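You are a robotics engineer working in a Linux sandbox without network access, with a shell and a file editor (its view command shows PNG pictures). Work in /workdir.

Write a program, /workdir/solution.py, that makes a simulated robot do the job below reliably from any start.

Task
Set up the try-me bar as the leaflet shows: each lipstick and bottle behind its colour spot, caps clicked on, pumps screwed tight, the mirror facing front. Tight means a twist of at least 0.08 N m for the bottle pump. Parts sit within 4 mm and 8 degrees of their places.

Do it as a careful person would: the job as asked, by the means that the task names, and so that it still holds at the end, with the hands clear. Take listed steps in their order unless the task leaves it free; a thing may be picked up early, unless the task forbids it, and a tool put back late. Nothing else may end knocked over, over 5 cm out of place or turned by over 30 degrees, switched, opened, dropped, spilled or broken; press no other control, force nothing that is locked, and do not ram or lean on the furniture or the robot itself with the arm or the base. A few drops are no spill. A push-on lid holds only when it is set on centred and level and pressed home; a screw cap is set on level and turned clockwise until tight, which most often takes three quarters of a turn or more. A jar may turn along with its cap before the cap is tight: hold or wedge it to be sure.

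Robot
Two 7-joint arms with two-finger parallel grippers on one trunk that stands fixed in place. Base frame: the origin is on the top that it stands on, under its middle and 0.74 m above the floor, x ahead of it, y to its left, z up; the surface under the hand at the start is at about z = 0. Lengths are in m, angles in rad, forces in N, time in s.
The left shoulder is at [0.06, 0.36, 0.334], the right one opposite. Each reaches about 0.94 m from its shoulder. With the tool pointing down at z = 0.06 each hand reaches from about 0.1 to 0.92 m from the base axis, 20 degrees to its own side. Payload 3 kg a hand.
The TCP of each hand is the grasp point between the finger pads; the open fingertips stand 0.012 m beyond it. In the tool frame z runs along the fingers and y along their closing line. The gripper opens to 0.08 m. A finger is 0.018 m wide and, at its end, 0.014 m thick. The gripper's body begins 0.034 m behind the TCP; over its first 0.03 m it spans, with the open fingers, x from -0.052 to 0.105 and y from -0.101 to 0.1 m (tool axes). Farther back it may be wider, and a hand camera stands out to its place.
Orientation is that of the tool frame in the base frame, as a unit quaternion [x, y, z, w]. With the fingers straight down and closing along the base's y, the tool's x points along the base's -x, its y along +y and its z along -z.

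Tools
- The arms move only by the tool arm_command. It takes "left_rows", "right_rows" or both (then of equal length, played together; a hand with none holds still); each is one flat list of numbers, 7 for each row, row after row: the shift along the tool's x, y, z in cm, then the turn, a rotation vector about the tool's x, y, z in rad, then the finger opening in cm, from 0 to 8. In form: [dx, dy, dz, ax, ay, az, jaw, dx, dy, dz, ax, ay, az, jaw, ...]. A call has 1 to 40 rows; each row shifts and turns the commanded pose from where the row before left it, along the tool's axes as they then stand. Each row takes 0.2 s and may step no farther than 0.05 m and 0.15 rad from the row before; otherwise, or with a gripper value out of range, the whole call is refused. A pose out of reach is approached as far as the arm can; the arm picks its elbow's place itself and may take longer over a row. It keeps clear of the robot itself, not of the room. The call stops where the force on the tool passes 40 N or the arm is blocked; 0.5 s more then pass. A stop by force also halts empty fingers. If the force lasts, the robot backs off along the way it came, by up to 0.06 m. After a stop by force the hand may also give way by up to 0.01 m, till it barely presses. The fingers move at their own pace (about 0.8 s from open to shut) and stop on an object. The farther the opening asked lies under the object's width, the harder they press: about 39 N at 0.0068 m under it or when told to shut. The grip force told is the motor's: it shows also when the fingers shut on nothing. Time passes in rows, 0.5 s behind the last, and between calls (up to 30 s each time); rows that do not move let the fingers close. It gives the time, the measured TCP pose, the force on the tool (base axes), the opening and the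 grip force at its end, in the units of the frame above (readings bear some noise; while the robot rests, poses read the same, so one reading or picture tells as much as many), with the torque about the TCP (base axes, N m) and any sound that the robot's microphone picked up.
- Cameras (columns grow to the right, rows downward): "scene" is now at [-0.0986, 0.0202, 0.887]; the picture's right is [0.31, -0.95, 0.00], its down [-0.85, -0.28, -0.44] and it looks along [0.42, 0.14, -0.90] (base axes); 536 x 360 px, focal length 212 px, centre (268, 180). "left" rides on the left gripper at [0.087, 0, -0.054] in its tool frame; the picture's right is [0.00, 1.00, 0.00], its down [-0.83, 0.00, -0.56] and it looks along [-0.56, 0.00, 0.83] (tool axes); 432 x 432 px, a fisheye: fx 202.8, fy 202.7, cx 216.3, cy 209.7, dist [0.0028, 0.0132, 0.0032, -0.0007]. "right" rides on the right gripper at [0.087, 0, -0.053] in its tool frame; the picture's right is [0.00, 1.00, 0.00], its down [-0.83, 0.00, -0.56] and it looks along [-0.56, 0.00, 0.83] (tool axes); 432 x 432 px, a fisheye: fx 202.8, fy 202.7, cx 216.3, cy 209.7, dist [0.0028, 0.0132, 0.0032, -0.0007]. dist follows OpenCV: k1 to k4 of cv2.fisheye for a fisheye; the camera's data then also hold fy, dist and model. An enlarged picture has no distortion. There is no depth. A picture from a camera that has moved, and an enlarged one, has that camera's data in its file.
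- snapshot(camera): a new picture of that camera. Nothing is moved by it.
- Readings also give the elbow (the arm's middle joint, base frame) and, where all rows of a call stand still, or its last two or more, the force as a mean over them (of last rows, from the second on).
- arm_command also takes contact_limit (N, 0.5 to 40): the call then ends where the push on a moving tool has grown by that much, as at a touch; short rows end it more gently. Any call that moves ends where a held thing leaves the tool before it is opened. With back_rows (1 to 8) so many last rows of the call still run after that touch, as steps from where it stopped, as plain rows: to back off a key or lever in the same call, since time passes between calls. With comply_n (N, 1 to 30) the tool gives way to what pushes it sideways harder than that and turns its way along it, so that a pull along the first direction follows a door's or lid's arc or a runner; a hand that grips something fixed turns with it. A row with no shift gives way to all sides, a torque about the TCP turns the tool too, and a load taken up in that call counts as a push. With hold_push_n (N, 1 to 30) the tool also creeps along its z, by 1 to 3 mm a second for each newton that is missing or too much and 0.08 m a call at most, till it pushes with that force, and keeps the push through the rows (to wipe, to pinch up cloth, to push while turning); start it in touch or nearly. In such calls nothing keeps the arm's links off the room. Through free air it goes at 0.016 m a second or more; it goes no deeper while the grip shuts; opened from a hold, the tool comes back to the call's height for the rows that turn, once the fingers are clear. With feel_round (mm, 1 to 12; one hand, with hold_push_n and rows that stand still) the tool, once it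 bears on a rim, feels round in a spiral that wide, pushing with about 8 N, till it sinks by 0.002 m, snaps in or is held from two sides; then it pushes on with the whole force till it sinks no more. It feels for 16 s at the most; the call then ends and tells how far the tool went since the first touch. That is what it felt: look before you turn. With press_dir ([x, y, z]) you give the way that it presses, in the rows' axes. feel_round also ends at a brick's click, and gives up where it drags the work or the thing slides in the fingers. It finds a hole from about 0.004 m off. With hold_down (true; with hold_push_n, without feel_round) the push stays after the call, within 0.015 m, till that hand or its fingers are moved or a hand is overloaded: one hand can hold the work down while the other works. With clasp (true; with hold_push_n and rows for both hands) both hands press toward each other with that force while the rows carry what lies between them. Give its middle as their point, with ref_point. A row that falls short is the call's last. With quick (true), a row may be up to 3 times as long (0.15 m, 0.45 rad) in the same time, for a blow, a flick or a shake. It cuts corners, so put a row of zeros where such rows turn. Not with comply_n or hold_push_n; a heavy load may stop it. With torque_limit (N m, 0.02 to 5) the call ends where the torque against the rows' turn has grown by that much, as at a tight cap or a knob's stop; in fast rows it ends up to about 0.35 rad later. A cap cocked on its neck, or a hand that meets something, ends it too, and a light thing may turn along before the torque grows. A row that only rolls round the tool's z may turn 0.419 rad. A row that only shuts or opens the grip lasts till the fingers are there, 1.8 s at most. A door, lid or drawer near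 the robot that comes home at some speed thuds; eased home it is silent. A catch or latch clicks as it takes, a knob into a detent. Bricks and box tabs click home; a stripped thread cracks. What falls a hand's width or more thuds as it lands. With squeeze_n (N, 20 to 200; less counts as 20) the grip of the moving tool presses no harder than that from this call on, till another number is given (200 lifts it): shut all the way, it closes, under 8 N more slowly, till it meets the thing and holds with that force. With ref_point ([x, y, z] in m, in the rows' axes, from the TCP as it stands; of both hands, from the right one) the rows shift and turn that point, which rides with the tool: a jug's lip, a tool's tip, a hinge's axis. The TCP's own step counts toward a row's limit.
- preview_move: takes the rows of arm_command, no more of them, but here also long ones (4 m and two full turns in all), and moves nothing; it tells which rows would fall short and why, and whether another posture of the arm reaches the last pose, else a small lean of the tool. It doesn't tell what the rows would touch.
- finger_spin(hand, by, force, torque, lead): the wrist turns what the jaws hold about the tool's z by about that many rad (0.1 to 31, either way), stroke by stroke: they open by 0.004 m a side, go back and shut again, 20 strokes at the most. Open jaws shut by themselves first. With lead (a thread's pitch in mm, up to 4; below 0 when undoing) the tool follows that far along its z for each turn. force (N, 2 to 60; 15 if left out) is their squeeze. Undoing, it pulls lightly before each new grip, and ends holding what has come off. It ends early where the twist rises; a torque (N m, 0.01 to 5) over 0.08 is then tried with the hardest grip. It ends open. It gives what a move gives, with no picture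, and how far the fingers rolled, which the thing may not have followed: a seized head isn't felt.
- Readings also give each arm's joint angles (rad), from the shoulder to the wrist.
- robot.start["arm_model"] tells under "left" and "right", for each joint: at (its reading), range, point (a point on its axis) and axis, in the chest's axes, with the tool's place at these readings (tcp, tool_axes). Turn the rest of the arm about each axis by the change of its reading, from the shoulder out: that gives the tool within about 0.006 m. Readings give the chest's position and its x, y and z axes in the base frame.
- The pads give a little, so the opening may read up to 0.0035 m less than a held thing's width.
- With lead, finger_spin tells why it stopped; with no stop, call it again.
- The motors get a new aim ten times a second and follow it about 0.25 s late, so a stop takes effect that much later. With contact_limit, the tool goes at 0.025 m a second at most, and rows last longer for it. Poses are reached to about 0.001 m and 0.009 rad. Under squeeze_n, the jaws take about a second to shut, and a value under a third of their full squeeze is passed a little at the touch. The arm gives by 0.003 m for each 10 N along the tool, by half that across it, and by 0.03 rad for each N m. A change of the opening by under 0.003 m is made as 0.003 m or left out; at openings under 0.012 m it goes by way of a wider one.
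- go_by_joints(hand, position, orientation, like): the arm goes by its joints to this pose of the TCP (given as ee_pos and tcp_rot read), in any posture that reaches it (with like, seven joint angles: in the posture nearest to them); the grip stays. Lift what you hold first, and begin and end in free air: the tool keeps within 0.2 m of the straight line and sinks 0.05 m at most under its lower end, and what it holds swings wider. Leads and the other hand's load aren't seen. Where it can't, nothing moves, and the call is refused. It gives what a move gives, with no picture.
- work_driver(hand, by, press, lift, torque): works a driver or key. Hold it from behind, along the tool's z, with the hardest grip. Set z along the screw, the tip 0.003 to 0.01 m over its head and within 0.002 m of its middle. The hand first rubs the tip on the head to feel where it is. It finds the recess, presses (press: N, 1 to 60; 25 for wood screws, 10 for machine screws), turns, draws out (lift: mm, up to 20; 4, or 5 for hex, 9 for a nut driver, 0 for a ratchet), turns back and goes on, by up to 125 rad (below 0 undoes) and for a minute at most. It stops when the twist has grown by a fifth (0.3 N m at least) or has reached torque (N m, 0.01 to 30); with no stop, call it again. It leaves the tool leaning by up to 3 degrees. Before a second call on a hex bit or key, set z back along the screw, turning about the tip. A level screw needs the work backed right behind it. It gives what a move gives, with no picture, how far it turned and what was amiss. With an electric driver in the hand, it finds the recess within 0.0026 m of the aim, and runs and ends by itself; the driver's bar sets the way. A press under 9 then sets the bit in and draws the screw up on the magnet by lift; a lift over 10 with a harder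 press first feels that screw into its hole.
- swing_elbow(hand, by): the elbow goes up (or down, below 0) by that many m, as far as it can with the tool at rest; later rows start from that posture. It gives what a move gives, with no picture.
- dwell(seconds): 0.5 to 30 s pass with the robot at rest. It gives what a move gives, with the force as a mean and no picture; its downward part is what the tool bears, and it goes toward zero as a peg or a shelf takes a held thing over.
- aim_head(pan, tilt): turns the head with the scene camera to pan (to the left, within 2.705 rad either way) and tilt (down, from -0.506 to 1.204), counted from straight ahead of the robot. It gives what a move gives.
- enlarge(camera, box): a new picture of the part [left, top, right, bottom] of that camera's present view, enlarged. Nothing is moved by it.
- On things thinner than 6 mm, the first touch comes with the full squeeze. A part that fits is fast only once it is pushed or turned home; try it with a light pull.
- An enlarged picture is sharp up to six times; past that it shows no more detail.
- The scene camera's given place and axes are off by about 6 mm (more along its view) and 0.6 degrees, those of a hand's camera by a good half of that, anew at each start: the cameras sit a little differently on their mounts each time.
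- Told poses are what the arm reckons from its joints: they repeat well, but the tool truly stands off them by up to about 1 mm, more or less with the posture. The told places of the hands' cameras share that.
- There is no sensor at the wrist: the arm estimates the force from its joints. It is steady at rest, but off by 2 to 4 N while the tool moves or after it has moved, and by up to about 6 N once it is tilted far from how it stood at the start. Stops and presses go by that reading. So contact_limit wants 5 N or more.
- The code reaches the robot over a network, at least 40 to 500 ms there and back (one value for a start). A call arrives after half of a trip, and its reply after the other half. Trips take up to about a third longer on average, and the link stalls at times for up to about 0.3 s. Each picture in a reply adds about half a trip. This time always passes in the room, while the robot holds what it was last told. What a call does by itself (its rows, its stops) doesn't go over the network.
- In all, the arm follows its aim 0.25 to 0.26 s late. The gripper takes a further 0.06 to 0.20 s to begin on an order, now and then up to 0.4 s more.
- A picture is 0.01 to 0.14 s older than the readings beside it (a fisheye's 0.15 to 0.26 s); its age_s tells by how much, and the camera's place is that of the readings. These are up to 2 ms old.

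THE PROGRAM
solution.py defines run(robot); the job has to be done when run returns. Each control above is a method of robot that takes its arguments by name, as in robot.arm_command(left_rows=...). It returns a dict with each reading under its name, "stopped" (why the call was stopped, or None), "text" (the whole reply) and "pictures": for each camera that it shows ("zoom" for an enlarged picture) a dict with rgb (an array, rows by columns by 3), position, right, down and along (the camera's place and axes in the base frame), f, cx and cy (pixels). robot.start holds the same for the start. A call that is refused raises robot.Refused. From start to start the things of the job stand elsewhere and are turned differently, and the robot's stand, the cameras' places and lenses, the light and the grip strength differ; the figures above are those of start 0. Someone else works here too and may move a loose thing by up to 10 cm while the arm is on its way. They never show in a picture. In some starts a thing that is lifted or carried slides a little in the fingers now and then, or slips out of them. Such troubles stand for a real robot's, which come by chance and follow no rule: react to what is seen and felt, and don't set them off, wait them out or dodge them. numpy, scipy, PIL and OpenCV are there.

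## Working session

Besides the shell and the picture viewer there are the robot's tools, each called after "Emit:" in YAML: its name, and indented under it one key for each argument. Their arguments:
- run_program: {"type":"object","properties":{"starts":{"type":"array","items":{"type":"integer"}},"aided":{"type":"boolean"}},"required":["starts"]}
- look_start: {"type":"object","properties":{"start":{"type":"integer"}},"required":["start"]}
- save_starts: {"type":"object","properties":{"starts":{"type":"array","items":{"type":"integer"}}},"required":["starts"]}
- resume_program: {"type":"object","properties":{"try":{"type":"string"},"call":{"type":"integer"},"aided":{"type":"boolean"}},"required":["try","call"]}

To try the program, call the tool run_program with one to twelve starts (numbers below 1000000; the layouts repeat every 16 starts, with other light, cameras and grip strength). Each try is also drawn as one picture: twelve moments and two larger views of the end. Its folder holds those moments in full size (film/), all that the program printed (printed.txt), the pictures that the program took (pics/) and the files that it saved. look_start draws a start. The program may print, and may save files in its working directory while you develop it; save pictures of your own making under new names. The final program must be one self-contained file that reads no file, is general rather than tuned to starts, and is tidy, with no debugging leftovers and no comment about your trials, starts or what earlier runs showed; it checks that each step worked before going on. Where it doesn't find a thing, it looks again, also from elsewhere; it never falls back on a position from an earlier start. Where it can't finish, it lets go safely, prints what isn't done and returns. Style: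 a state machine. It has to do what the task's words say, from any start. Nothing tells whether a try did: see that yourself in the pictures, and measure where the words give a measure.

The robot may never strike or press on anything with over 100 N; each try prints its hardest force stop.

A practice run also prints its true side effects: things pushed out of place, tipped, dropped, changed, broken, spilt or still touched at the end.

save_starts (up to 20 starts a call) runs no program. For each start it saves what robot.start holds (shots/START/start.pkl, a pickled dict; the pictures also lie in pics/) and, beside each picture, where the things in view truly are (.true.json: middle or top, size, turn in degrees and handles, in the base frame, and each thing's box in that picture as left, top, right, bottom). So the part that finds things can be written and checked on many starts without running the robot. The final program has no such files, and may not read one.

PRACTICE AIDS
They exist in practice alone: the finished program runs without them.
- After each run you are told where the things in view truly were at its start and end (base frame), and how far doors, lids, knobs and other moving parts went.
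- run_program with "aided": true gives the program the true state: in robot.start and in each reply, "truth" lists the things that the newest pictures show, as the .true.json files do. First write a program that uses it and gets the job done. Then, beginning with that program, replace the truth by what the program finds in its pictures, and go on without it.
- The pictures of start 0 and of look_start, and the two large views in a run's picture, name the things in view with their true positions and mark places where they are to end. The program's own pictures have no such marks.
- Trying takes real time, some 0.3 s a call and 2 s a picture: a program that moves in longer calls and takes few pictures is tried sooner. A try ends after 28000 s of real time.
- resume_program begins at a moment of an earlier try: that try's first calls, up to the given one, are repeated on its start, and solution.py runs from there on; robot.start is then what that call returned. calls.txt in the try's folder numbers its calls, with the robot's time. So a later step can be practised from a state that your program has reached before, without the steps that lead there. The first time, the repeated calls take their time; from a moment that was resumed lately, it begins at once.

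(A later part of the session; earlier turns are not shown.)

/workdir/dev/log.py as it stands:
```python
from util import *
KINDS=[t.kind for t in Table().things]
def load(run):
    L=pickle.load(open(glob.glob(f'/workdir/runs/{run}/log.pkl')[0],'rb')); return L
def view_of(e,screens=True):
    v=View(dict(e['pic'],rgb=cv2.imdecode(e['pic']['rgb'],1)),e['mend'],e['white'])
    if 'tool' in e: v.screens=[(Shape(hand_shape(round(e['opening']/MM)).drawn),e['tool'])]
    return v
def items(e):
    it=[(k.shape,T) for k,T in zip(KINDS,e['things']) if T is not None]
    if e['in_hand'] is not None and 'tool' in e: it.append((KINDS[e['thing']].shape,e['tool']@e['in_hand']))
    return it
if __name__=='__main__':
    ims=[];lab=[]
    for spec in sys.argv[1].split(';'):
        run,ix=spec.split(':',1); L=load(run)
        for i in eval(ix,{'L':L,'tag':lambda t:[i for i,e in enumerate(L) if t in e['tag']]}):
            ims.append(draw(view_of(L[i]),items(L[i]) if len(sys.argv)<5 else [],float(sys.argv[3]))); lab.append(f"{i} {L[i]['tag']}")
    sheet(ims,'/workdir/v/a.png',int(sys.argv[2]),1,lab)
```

```bash
cd /workdir; sed -n 301,600p src/p7*.py; cat dev/dbg.py; cat dev/build.sh
```

```text
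                raise Setback(f"the {place.name} is no longer in its place")
        return State.FINISH

    def finish(self):
        """Takes both hands away."""
        self.make_way()
        return State.END

    # ---- what is known

    @property
    def places(self):
        return [place for step in self.steps for place in step]

    def seat_of(self, place):
        return self.table.bar.pose @ place.seat

    def loose_things(self):
        placed = [place.thing for place in self.places]
        return [thing for thing in self.table.things[2:] if thing.pose is not None and thing not in placed]

    def wanted(self, places):
        return [thing for thing in self.loose_things() if any(place.kind is thing.kind for place in places)]

    def join(self, cap, place):
        """Counts the cap, which is home in this place, as a part of its lipstick from now on."""
        self.table.things.remove(cap)
        self.steps[-1].remove(place)
        place.on.kind = place.on.thing.kind = CAPPED[place.on.kind]
        self.plan, self.in_hand = replace(self.plan, thing=place.on.thing, place=place.on), None

    def review_places(self, views, places):
        """Notes in which of the places the views show their things; what bears another thing is there, too."""
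        for place in places[::-1]:
            thing = place.thing or next(iter(self.table.lost(place.kind)), None)
            if thing and (place.on is None or place.on.thing):
                shares = {height: self.table.share_seen(views, thing, raised(self.seat_of(place), height))
                          for height in {0, place.loose}}
                height = 0 if shares[0] + (0.2 if place.done else -0.2) > shares[place.loose] else place.loose
                still = LIPSTICK_STILL_SEATED if place.kind in LIPSTICKS else STILL_SEATED
                there = max(shares.values()) > (still if place.thing else NEWLY_SEATED)
                there |= any(top.on is place and top.thing for top in self.places)
                thing.lose()
                place.thing, thing.pose = (thing, raised(self.seat_of(place), height)) if there else (None, None)
                place.done = there and not height and (place.done or not place.on)

    def relief(self, *but, coming=(), fixtures=True):
        shapes = [*self.table.screens(*but), *coming]
        if fixtures:
            shapes += [STAND, (WALL, self.rig.wall), *(arm.column for arm in self.rig.arms)]
        return Relief(np.concatenate([self.table.clutter, *(apply(T, shape.skin(3 * MM)) for shape, T in shapes)]))

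    # ---- planning

    def options(self, places):
        """Lists of plans that bring these places on, the most pressing first."""
        wanted = [thing for thing in self.wanted(places) if not thing.fallen]
        fallen = [thing for thing in self.wanted(self.places) if thing.fallen and thing.moves < MOVES_PER_THING]
        for thing in fallen:
            yield from self.righting_plans(thing, places)
        for thing in fallen:
            yield list(self.planner(thing).drags())
        for thing in fallen:
            yield self.clearing_plans(thing, places)
        yield [plan for place in places if place.thing for plan in self.planner(place.thing).fastenings(place)]
        for thing, cost in self.hemmed_in():
            yield [plan for plan in self.aside_plans(thing) + self.clearing_plans(thing) if plan.cost < cost]
        plans = [plan for thing in wanted for plan in self.planner(thing).carries(self.seats(thing, places))]
        yield [plan for plan in plans if plan.cost < EASY]
        yield plans + [plan for thing in wanted for plan in self.aside_plans(thing) + self.clearing_plans(thing)]

    def planner(self, thing, gone=(), coming=()):
        return Planner(self.rig.arms, self.relief(thing, *gone, coming=coming), thing)

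    def placing_cost(self, thing, **changes):
        plans = self.planner(thing, **changes).carries(self.seats(thing, self.places))
        return min((plan.cost for plan in plans), default=np.inf)

    def seats(self, thing, places):
        """Those of the places that wait for the thing and have no other thing lying over them, with their poses."""
        def covered(place):
            skin = apply(raised(self.seat_of(place), place.entry), place.kind.shape.skin(6 * MM))
            return any(other.kind.shape.distance(apply(inverse(other.pose), skin)).min() < 0
                       for other in self.loose_things() if other.fallen and other is not thing)

        return [(place, self.seat_of(place)) for place in places
                if place.kind is thing.kind and not place.thing and not covered(place)]

    def stands(self, thing):
        """Where the thing can be stood for a while: on a free spot of the table, or the mirror in its rest."""
        if thing.kind is PUMP or thing.moves >= MOVES_PER_THING:
            return []
        if thing.kind is MIRROR:
            return [(IN_REST, rest.pose @ upright(z=MIRROR.stance[2, 3], yaw=yaw))
                    for rest in self.table.known(REST) for yaw in (0, np.pi)]
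        bar = self.table.bar.pose
        spots = [spot for spot in self.relief(thing).free_spots()
                 if thing.fallen or BAR.shape.distance(apply(inverse(bar), spot)) > 0.1]
        return [(ASIDE, upright(*spot, yaw_of(bar) + yaw))
                for spot in spots for yaw in {0, thing.kind.shape.period / 2}]

    def aside_plans(self, thing):
        return self.planner(thing).carries(self.stands(thing), self.seats(thing, self.places))

    def righting_plans(self, thing, places):
        """Lists of plans for a fallen thing: it is stood up for a new grip or put straight in place, at once
        or after it has been laid down another way round, on the table or, if it is the mirror, on its rest."""
        planner, stands = self.planner(thing), self.stands(thing)
        rests = self.table.known(REST) if thing.kind is MIRROR else []
        beds = planner.beds(*((*rest.pose[:2, 3], REST.shape.high[2]) for rest in rests))
        for stops in range(3):
            yield planner.carries(*[beds] * stops, stands, self.seats(thing, self.places))
            yield planner.carries(*[beds] * stops, self.seats(thing, places))

    def clearing_plans(self, thing, places=()):
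        """The plans to put what stands in the way of this thing aside, or in one of the places."""
        def away(T):
            return thing.kind.shape.distance(apply(inverse(thing.pose), T[:3, 3]))

        near = [other for other in self.wanted(self.places) if other is not thing and away(other.pose) < 0.13]
        plans = []
        for other in near if thing.fallen or self.placing_cost(thing, gone=near) < np.inf else ():
            then = min(self.placing_cost(thing, gone=[other]), 55 + 300 * away(other.pose))
            aside = [plan for plan in self.aside_plans(other) if away(plan.goal) > 0.13]
            plans += [replace(plan, cost=plan.cost + then - EASY / 2)
                      for plan in aside + self.planner(other).carries(self.seats(other, places))]
        return plans

    def hemmed_in(self):
        """The loose things that will be hard to place once the steps before theirs are done, each with that cost."""
        gone, coming = [], []
        for step in self.steps:
            gone += self.wanted(step)
            for thing in self.wanted(step):
                if any(gap(T, thing.pose) < 0.13 for _, T in coming):
                    cost = self.placing_cost(thing, gone=gone, coming=coming)
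                    if cost > 2 * EASY:
                        yield thing, cost
            coming += [(place.kind.shape, self.seat_of(place)) for place in step if not place.thing]

    # ---- moving

    def make_way(self, arm=None):
        """Parks each arm but this one."""
        for other in sorted(self.rig.arms, key=lambda other: other.sign * other.aim[1, 3]):
            if other is not arm:
                other.park()

    def way(self, arm, start, goal, load, stride):
        """The poses that take a hand over everything on its way; load is a shape and its pose in the hand."""
        relief, parts = self.relief(fixtures=False), [(hand_shape(opening), np.eye(4)) for opening in (0, 80)]
        skin = np.concatenate([apply(T, shape.skin(8 * MM)) for shape, T in parts + ([load] if load else [])])
        across = arm.route(*(raised(T, -T[2, 3]) for T in (start, goal)), 0, 0.025)
        level = max(relief.rise(np.concatenate([apply(T, skin), arm.underside(T)])) for T in across)
        return arm.route(start, goal, level, stride)

    def travel(self, arm, goal):
        load = None if self.in_hand is None else (self.plan.thing.kind.shape, self.in_hand)
        arm.follow(self.way(arm, arm.aim, goal, load, 0.035))

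    # ---- looking

    def look_from(self, arm, goal, points):
        self.make_way(arm)
        if abs(arm.posture(goal)[1] - arm.posture(arm.aim)[1]) > 0.9:
            arm.swing(arm.posture(goal)[1])
        self.travel(arm, goal)
        return arm.look(points)

    def bar_views(self, arm, vantages, height=0.0):
        """Views of the bar, and of the room over it up to this height."""
        bar = self.table.bar.pose
        room = np.concatenate([BAR.shape.around(raised(bar, z), 15 * MM) for z in (0, height)])
        poses = [upright(bar[0, 3] + x, bar[1, 3] + y * arm.sign, z, yaw * DEG * arm.sign) for x, y, z, yaw in vantages]
        return [self.look_from(arm, vantage(arm, T), room) for T in poses]

    def hand_views(self):
        """Views of all the table from the hands, from other sides each time."""
        swing = upright(yaw=0.6 * np.sin(2 * self.surveys))
        self.surveys += 1
        for arm, ((u, v), (x, y, yaw)) in itertools.product(self.rig.arms, VANTAGES):
            T = upright(u, v * arm.sign) @ swing @ upright(x - u, (y - v) * arm.sign, 0.31, yaw * DEG * arm.sign)
            if strain(arm, arm.within_reach(T @ DOWN)) < np.inf:
                yield self.look_from(arm, vantage(arm, T), patch(u, v * arm.sign, 0.15))

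    def views_round(self, point, half):
        """Close views of the patch round a point, from up to four sides."""
        relief = self.relief()
        ring = [upright(*point[:2], 0.21, yaw * DEG) @ upright(-0.05) @ DOWN for yaw in range(0, 360, 20)]
        arm, ring = max(((arm, [T for T in map(arm.within_reach, ring) if strain(arm, T) < 2
                                and not relief.crowding(T, WIDE_OPEN) and not relief.blinds(T, point)])
                         for arm in self.rig.arms), key=lambda pair: len(pair[1]))
        ring.sort(key=lambda T: arm.posture(T)[2])
        return [self.look_from(arm, T, patch(*point[:2], half)) for T in ring[::max((len(ring) - 1) // 3, 2)]]

    def look_round(self, thing, lead):
        """Looks from all sides for the thing near the lead. Returns whether it is there."""
        thing.lose()
        views = self.views_round(lead, 0.09 if thing.kind is MIRROR else 0.07)
        alike, T = self.table.identify(views, thing, lead) if views else (0, None)
        if alike > ALIKE_FALLEN:
            thing.pose = T
        return thing.pose is not None

    def find_backdrop(self):
        self.make_way()
        view = self.rig.look(corners_of((0.42, -0.3, 0), (0.75, 0.4, 0.27)))
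        self.table.leaflet.pose = find_leaflet(view)
        self.rig.wall = find_wall(view, self.table.leaflet.pose)

    def seek_bar(self):
        for view in itertools.chain([self.rig.look(corners_of((0.15, -0.3, 0), (0.6, 0.35, 0)))], self.hand_views()):
            bar = find_bar(view)
            if bar is not None:
                return bar
        raise Setback("the bar is not in sight")

    def look_closely(self, arm, thing):
        view = arm.look(thing.kind.shape.around(thing.pose, 12 * MM)).behind(self.table.screens(thing))
        T = fit_resting([view], thing.kind.shape, thing.pose, 9 * MM, (0, -6 * DEG, 6 * DEG))
        thing.pose = T if outline_share([view], thing.kind.shape, T) > 0.35 else None
        if thing.pose is None:
            raise Setback(f"the {thing.kind.name} is not where it should be")

    def centre(self):
        """Brings the fingers right over the thing by sight. Returns the tool's pose for the hold."""
        arm, thing, hold = self.plan.arm, self.plan.thing, self.plan.hold
        for _ in range(3):
            before = thing.pose
            arm.move(drawn_up(before @ hold, OVER_GRIP))
            self.look_closely(arm, thing)
            if gap(before, thing.pose) < 2 * MM and norm(turn_of(inverse(before) @ thing.pose)) < 4 * DEG:
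                break
        arm.settle(drawn_up(thing.pose @ hold, OVER_GRIP))
        return thing.pose @ hold

    def measure_load(self):
        """The pose that the carried thing now has in the tool's frame."""
        arm, shape = self.plan.arm, self.plan.thing.kind.shape
        T = arm.tool @ self.in_hand
        view = arm.look(np.concatenate([shape.around(raised(T, z), 8 * MM) for z in (0, -12 * MM)]))
        edge_on = self.plan.width == MIRROR.width and abs(self.plan.hold[0, 3]) < MM
        return inverse(arm.tool) @ (fit_held_edge_on(view, T) if edge_on else fit_held(view, shape, T))

    def measure_goal(self):
        """The plan's goal as the working hand's camera sees it: by the thing to go on, or by the bar."""
        arm, place = self.plan.arm, self.plan.place
        if place.on or place is IN_REST:
            mark = place.on.thing if place.on else self.table.known(REST)[0]
            points = mark.kind.shape.around(mark.pose, 10 * MM)
        else:
            mark = self.table.bar
            points = apply(mark.pose, (place.seat[0, 3], -20 * MM, BAR_TOP * MM)) + spread_over(0.08, 0.08)
        load = self.plan.thing.kind.shape, arm.tool @ self.in_hand
        view = arm.look(points).behind([*self.table.screens(mark), load])
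        if place is IN_REST and len(view.outline(REST.shape, mark.pose)[0]) < 40:
            return self.plan.goal
        T = fit_resting([view], mark.kind.shape, mark.pose, 5 * MM)
        if outline_share([view], mark.kind.shape, T) < 0.3:
            raise Setback(f"the {mark.kind.name} is not where it was")
        return T @ inverse(mark.pose) @ self.plan.goal


def run(robot):
    Job(robot).run()

# ---- development logging
import pickle as _pk, time as _time, traceback as _tb, sys as _sys
LOG=[]; JOB=[None]; DET=[]; TRUTH=globals().get('TRUTH',('measure_load','inspect','grip')); SEEN={}
def det(*a): DET.append(' '.join(str(x) for x in a))
_print=print
def print(*a): det('PRINT',*a); _print(*a)
def _six(T): return f"{np.round(T[:3,3]/MM,1)}{np.round(turn_of(T)/DEG,1)}"
_act=Rig.act
def _extra(r): return [l for l in r['text'].split('\n') if not l.startswith(('t:','left','right','chest','head','stopped','truth','stops so'))]
def _act2(self,control,**a):
    if control=='go_by_joints' and abs(self.readings[a['hand']+'_joint angles'][2])>.8: det('    joints',np.round(self.readings[a['hand']+'_joint angles'],1))
    r=_act(self,control,**a); self._n=getattr(self,'_n',0)+1
    h=a.get('hand') or ('left' if 'left_rows' in a else 'right')
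    o={k[:7]:(round(v,2) if isinstance(v,float) else v) for k,v in a.items() if 'rows' not in k and k not in('hand','position','like','orientation')}
    if o or r['stopped'] or _extra(r):
        det(f"    t={r['t']} {h[0]} {o} p={np.round(np.array(r[h+'_ee_pos'])*1000,1)} F={r[h+'_force']} o={r[h+'_opening']*1000:.1f}/{r[h+'_gripper_force']}",'TOUCH' if 'as much as' in (r['stopped'] or '') else r['stopped'] or '',_extra(r) or '')
    return r
Rig.act=_act2
_vi=View.__init__
def _vi2(self,p,m,w): _vi(self,p,m,w); self._pic=p
View.__init__=_vi2
def _wrap_look(cls):
    f=cls.look
    def look(self,*a):
        v=f(self,*a); rig=getattr(self,'rig',self); job=JOB[0]
        names=[fr.name for fr in _tb.extract_stack() if hasattr(Job,fr.name) and fr.name!='run']
        e=dict(tag='/'.join(names),hand=self.camera.name,pic=dict(v._pic,rgb=cv2.imencode('.png',np.uint8(np.round(v._pic['rgb'])))[1]),mend=self.camera.mend,white=self.camera.white,t=rig.readings['t'],
               readings={k:x for k,x in rig.readings.items() if k.startswith(('left','right'))},things=[t.pose for t in job.table.things],kinds=[t.kind.name for t in job.table.things],
               in_hand=None if job.in_hand is None else job.in_hand.copy())
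        if cls is Arm: e.update(tool=self.tool,opening=self.opening)
        if job.plan: e.update(thing=job.table.things.index(job.plan.thing),kind=job.plan.thing.kind.name,hold=job.plan.hold,goal=job.plan.goal)
        if 'truth' in rig.robot.start and names[-1] in TRUTH:
            e['truth']=rig.robot.snapshot(camera=self.camera.name)['truth']
            for t in e['truth']:
                c=np.array(t['centre']); old=SEEN.setdefault(t['name'],[np.array(u['centre']) for u in rig.robot.start['truth'] if u['name']==t['name']])
                if t['foot_top_z'][0]<.009 and all(norm(c-o)>.004 for o in old):
                    if len(old)>=(4 if 'cap' in t['name'] else 2 if t['name']=='bottle pump' else 1): det('  MOVED',t['name'],c,'tilt',t['tilt'],'from',old if len(old)<3 else '','seen at',e['tag'],len(LOG))
                    old.append(c)
            k=job.plan.thing.kind.name.split()[-1]
            ts=[t for t in e['truth'] if t['name'].endswith(k)]
            if ts:
                t=e['true']=min(ts,key=lambda t:norm(np.array(t['centre'])-self.tool[:3,3]))
                nom=self.tool@inverse(job.plan.hold)
                if names[-1]=='measure_load': det('      true-nominal (cam,y,up)',np.round((np.array(t['centre'])-apply(nom,job.plan.thing.kind.shape.middle))@upright(yaw=yaw_of(self.tool))[:3,:3]/MM,1),'tilt',t['tilt'],'nominal tilt',round(lean_of(nom)/DEG,1))
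        v._id=len(LOG); LOG.append(e); return v
    cls.look=look
_wrap_look(Arm); _wrap_look(Rig)
LAST={}
def _keep(name):
    f=globals()[name]
    def g(*a,**k): LAST[name]=r=f(*a,**k); return r
    globals()[name]=g
_keep('likeness'); _keep('outline_share')
def _after(cls,name,say,before=lambda *a:None):
    f=getattr(cls,name)
    def g(self,*a,**k):
        b=before(self,*a); r=None
        try: r=f(self,*a,**k); return r
        finally:
            try:
                s=say(self,r,b,*a)
                if s: det(s)
            except Exception as x: det('dbg',name,repr(x))
    setattr(cls,name,g)
def _plan(j,r,b):
    p=j.plan
    if p: return f"== t={j.rig.readings['t']} {p.thing.kind.name}->{p.place.name if p.place.kind else 'drag' if p.place is DRAGGED else 'rest' if p.place is IN_REST else 'bed' if lean_of(p.goal)>1 else 'aside'} {p.arm.side} cost {p.cost:.1f} h{p.hold[2,3]/MM:.0f} tilt{np.arcsin(p.hold[2,0])/DEG:.0f} w{p.width/MM:.0f} at {np.round(p.thing.pose[:2,3]/MM)} cpu {_time.process_time()-b:.1f}"+(f" FALLEN {lean_of(p.thing.pose)/DEG:.0f} lean {lean_of(p.thing.pose@p.hold@DOWN)/DEG:.0f}/{lean_of(p.goal@p.hold@DOWN)/DEG:.0f} to {np.round(p.goal[:3,3]/MM)}" if p.goal is not None and p.thing.fallen else '')
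_after(Job,'choose',_plan,lambda j:_time.process_time())
_after(Job,'survey',lambda j,r,b:f"survey t={j.rig.readings['t']} wall {j.rig.wall[0,3]:.3f} "+' '.join(t.kind.name[:3]+(str(np.int32(t.pose[:2,3]/MM)) if t.pose is not None else ' LOST') for t in j.table.things))
_after(Table,'identify',lambda t,r,b,v,th,lead:f"  round#{len(LOG)-len(v)}+{len(v)} {th.kind.name} lead {np.int32(lead/MM)} like {r[0]:.2f} "+('' if r[1] is None else f"at {np.round(apply(r[1],th.kind.shape.middle)/MM,1)} lean {lean_of(r[1])/DEG:.0f} axis {np.round(r[1][:3,2],2)} cpu {_time.process_time()-b:.0f}"),lambda *a:_time.process_time())
_after(Job,'look_closely',lambda j,r,b,arm,t,*a:f"  close#{len(LOG)-1} {LOG[-1]['tag'].split('/')[0]} share {LAST['outline_share']:.2f} "+(_six(inverse(arm.tool)@t.pose@inverse(b)@arm.tool) if t.pose is not None else 'LOST'),lambda j,arm,t,*a:t.pose)
_after(Job,'measure_load',lambda j,r,b,*a:f"  load#{len(LOG)-1} "+_six(r@inverse(j.in_hand)))
_after(Job,'grip',lambda j,r,b,*a:j.in_hand is not None and f"  grip#{len(LOG)-1} "+_six(j.in_hand@j.plan.hold))
_after(Job,'measure_goal',lambda j,r,b,*a:j.plan.place is not ASIDE and f"  bar#{len(LOG)-1} share {LAST['outline_share']:.2f} "+(_six(inverse(j.plan.goal@j.plan.hold)@r@j.plan.hold) if r is not None else ''))
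_after(Table,'share_seen',lambda t,r,b,v,th,T:f"  seen#{len(LOG)-1} {th.kind.name} {r:.2f}")
_after(Arm,'sink_to',lambda a,r,b,*g:len(g)>1 and f"  short {r/MM:.1f}")
_after(Arm,'reaches',lambda a,r,b,*g:None if r else f"  UNREACHABLE {a.side} {np.round(a.posture(g[0][-1]),2)} rows {len(g[0])}")
def run(robot):
    pm=robot.preview_move
    class R:
        def __getattr__(s,n): return getattr(robot0,n)
        def preview_move(s,**k):
            r=pm(**k)
            if 'every row is in reach' not in r['text']: det('  PREVIEW',r['text'][:500])
            return r
    robot0=robot; robot=R()
    np.set_printoptions(precision=2,suppress=True,linewidth=200)
    try:
        JOB[0]=Job(robot); JOB[0].run()
    except Exception: print(_tb.format_exc()[-1200:])
    finally:
        _pk.dump(LOG,open('log.pkl','wb')); open('detail.txt','w').write('\n'.join(DET)+'\n'); np.save('clutter.npy',JOB[0].table.clutter)
#!/bin/sh
cd /workdir && cat src/p*.py "$@" dev/dbg.py > solution.py && python3 -c "import solution"; rm -rf __pycache__
```

```bash
cd /workdir/dev; cat sub.py; echo ------; cat cov3.py; echo ------; cat ld.py; echo ------; cat pl.py; echo -----; cat drop4.py; ls ../runs | tail -30; nproc
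```

```text
import glob
def sub(n, old, new, count=1):
    path=glob.glob(f'/workdir/src/p{n}*.py')[0] if isinstance(n,int) else n
    s=open(path).read(); assert old in s,(path,old); open(path,'w').write(s.replace(old,new,count))
def between(n,start,end,new):
    path=glob.glob(f'/workdir/src/p{n}*.py')[0] if isinstance(n,int) else n
    s=open(path).read(); i=s.index(start); j=s.index(end,i+1) if end else len(s); open(path,'w').write(s[:i]+new+s[j:])
------
from ld import *
runs={}
for d in sorted(glob.glob('/workdir/runs/0[23]*/log.pkl')): r=d.split('/')[-2]; runs[int(r.split('start')[1])%16]=r
def one(k):
    run=runs[k]; L=load(run); i=[n for n,e in enumerate(L) if e['tag']=='survey'][0]; j,vs,L=survey_views(run,i); out=[]
    for z in (0,.16,.21):
        P=TABLE_TOP+(0,0,z); votes=np.zeros((*P.shape[:-1],2))
        for v in vs: f=v.frames(P); votes[f]+=sample(v.behind(j.table.screens()).strange(),v.project(P[f]))
        out.append(votes[...,1]/(votes[...,0]+.15))
        if not z: n=votes[...,0]; break
    im=np.uint8(np.dstack([out[0]>.5,out[0],n<.5])*255)
    return cv2.resize(np.ascontiguousarray(im.transpose(1,0,2)[::-1,::-1]),None,fx=1.4,fy=1.4,interpolation=0)
import multiprocessing as mp
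cv2.setNumThreads(1); ks=sorted(runs); sheet(mp.Pool(2).map(one,ks),'/workdir/v/a.png',4,1,[f'{k}' for k in ks])
------
from pl import *
def survey_views(run,i):
    L=load(run); j=fake_job(run,i+1); vs=[]; k=i
    while L[k]['tag'].startswith('survey') and (k==i or L[k]['tag']!='survey'):
        e=L[k]; k-=1
        if 'backdrop' in e['tag']: continue
        j.rig.readings=e['readings']
        vs.append(view_of(e).behind([STAND,*([a.column for a in j.rig.arms if a.side==e['hand']] or [p for a in j.rig.arms for p in a.body()])]))
    return j,vs,L
def one(c):
    run,n,true=c; L=load(run); i=[k for k,e in enumerate(L) if e['tag']=='survey'][n]
    j,vs,L=survey_views(run,i); o=''
    for th in j.table.things:
        if th.pose is None and th.kind.badge:
            k=j.table.things.index(th); th.trace=[e['things'][k] for e in L[:i] if len(e['things'])>k and e['things'][k] is not None][-1]
            o+=f'{run}#{i} {th.kind.name} true {true} leads {[np.int32(p/MM).tolist() for p in j.table.leads(vs,th)]}\n'; break
    f=j.table.strange_room(vs); low=f[...,:2].mean(-1)-f[...,3:].mean(-1); r=blurred(low,2.5)-blurred(low,8); p=peaks(r,10,.1,5)
    print(o,'   strange',[(np.int32(a[:2]/MM).tolist(),round(float(b),2)) for a,b in zip(TABLE_TOP[p],r[p])],flush=True)
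if __name__=='__main__':
    import multiprocessing as mp
    cv2.setNumThreads(1)
    mp.Pool(2).map(one,[('034_start212',n,(57,-173)) for n in (2,3,4)]+[('031_start64',n,(682,-122)) for n in (1,2,3)]+[('031_start66',2,(478,53)),('031_start69',3,(266,-310))],1)
------
from log import *
import types,time
def fake_arm(g):
    a=Arm.__new__(Arm); a.sign=g; a.side=['left','right'][g<0]; a.shoulder=np.array([.06,.36*g,.334]); a.column=limb(a.shoulder*(1,1,0),a.shoulder,190); a.doubts=[]; return a
def fake_rig(wall):
    r=types.SimpleNamespace(arms=[fake_arm(1),fake_arm(-1)],wall=wall)
    for a in r.arms: a.rig=r
    return r
def fake_job(run,i=None):
    L=load(run); j=Job.__new__(Job); j.table=Table()
    e=L[i] if i is not None else next(e for e in L if e['tag'].startswith('approach'))
    for t,T in zip(j.table.things,e['things']): t.pose=T
    j.table.clutter=np.load(f'/workdir/runs/{run}/clutter.npy'); j.wall=upright(float(open(f'/workdir/runs/{run}/detail.txt').read().split(' wall ')[1][:5]))
    j.rig=fake_rig(j.wall); j.cleared=set()
    j.steps=leaflet_steps([view_of(e) for e in L if e['tag'].startswith('calibrate/bar_views')],j.table.bar.pose)
    return j
if __name__=='__main__':
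    j=fake_job('018_start9',78); th=j.table.known(PUMP)[0]; rel=j.relief(th); arm=j.rig.arms[1]
    for hold,c in holds(PUMP):
        print(round(hold[2,3]/MM),round(lean_of(hold@DOWN)/DEG),[(round(yaw_of(s)/DEG),round(strain(arm,th.pose@s@hold),1),rel.crowding(th.pose@s@hold,.035)) for s in spins(PUMP) if strain(arm,th.pose@s@hold)<99])
-----

# ---- dev harness: drop things on purpose
import random as _random
TRUTH=('inspect','measure_load')
_carry=Job.carry
CHANCE={'bottle':.2,'pump':.2,'pot':.4,'mirror':.3,'lipstick':.35,'cap':.55}
def _truth(j):
    out=[]
    for cam in ('scene','left','right') if 'truth' in j.rig.robot.start else ():
        for t in j.rig.robot.snapshot(camera=cam)['truth']:
            if not any(t['name']==u['name'] and norm(np.array(t['centre'])-u['centre'])<.004 for u in out): out.append(t)
    return out
def _lying(j): return ' '.join(f"{t['name'].split()[0][:3]}.{t['name'].split()[-1][:3]}{np.round(np.array(t['centre'])/MM,1)}/{t['tilt']}" for t in _truth(j) if t['tilt']>7 and t['name'].split()[-1] in('bottle','pump','pot','mirror','lipstick','cap'))
def _drop(j):
    p=j.plan; arm=p.arm; R=j.__dict__.setdefault('rnd',_random.Random(int(j.table.bar.pose[0,3]*1e8)))
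    kind=p.thing.kind; n=j.__dict__.setdefault('carried',[]); w=kind.name.split()[-1]
    first=p.thing not in n; n.append(p.thing)
    if not first or p.thing.moves or lean_of(p.thing.trace)>.2 or R.random()>CHANCE[w] or j.__dict__.get('drops',0)>=4 or j.rig.readings['t']>2800: return _carry(j)
    j.drops=j.__dict__.get('drops',0)+1
    rel=j.relief(); bar=j.table.bar.pose; U=R.uniform
    regions={'base':lambda:(U(-.01,.08),R.choice([-1,1])*U(.1,.2)),'bar':lambda:apply(bar,(U(-.13,.13),U(-.06,.0),0))[:2],'gap':lambda:apply(bar,(U(-.14,.14),U(.095,.12),0))[:2],
             'end':lambda:apply(bar,(R.choice([-1,-1,1])*U(.165,.19),U(-.05,.09),0))[:2],'front':lambda:apply(bar,(U(-.14,.14),U(-.11,-.09),0))[:2],'wall':lambda:(j.rig.wall[0,3]-U(.06,.14),R.choice([U(-.3,-.17),U(.36,.46)]))}
    name=R.choice({'bottle':['gap','wall','end'],'pump':['base','end','front','bar'],'pot':['gap','wall','end'],'mirror':['end','wall'],'lipstick':['end','end','bar','base','front'],'cap':['base','base','bar','front']}[w])
    skin=np.concatenate([hand_shape(80).skin(8*MM),apply(j.in_hand,kind.shape.skin(4*MM))]); best=[]
    for _ in range(400):
        T=upright(*regions[name](),0,U(0,6.3))@DOWN@pose(turn=(0,R.choice([-.6,.6]),0))@pose(-apply(j.in_hand,kind.shape.middle))
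        T=raised(T,rel.sunk(np.concatenate([apply(T,skin),arm.underside(T)]))[3]+.015)
        if strain(arm,T)<6: best.append(T)
        if len(best)>3: break
    if not best: j.drops-=1; return _carry(j)
    j.travel(arm,min(best,key=lambda T:T[2,3])); arm.grip(p.width+.03); j.rig.act('dwell',seconds=3); k=name
    print('DROP',kind.name,'row',k,_lying(j))
    raise Setback('lost')
Job.carry=_drop
_choose=Job.choose
def choose(j):
    if any(t.fallen for t in j.wanted(j.places)): det('  TRUE',_lying(j))
    return _choose(j) if j.rig.readings['t']<3600 else State.FINISH
Job.choose=choose
def _screw(j): j.plan.place.setbacks=99; j.plan.arm.move(raised(j.plan.arm.aim,.06)); return State.CHOOSE
Job.screw=_screw
032_start203
032_start204
032_start205
032_start206
032_start207
032_start208
032_start209
033_start13
033_start15
033_start200
033_start205
033_start206
033_start67
034_start210
034_start211
034_start212
034_start213
034_start214
034_start215
034_start216
034_start217
034_start218
034_start219
035_start0
036_start80
036_start82
036_start84
036_start85
036_start89
036_start91
2
```

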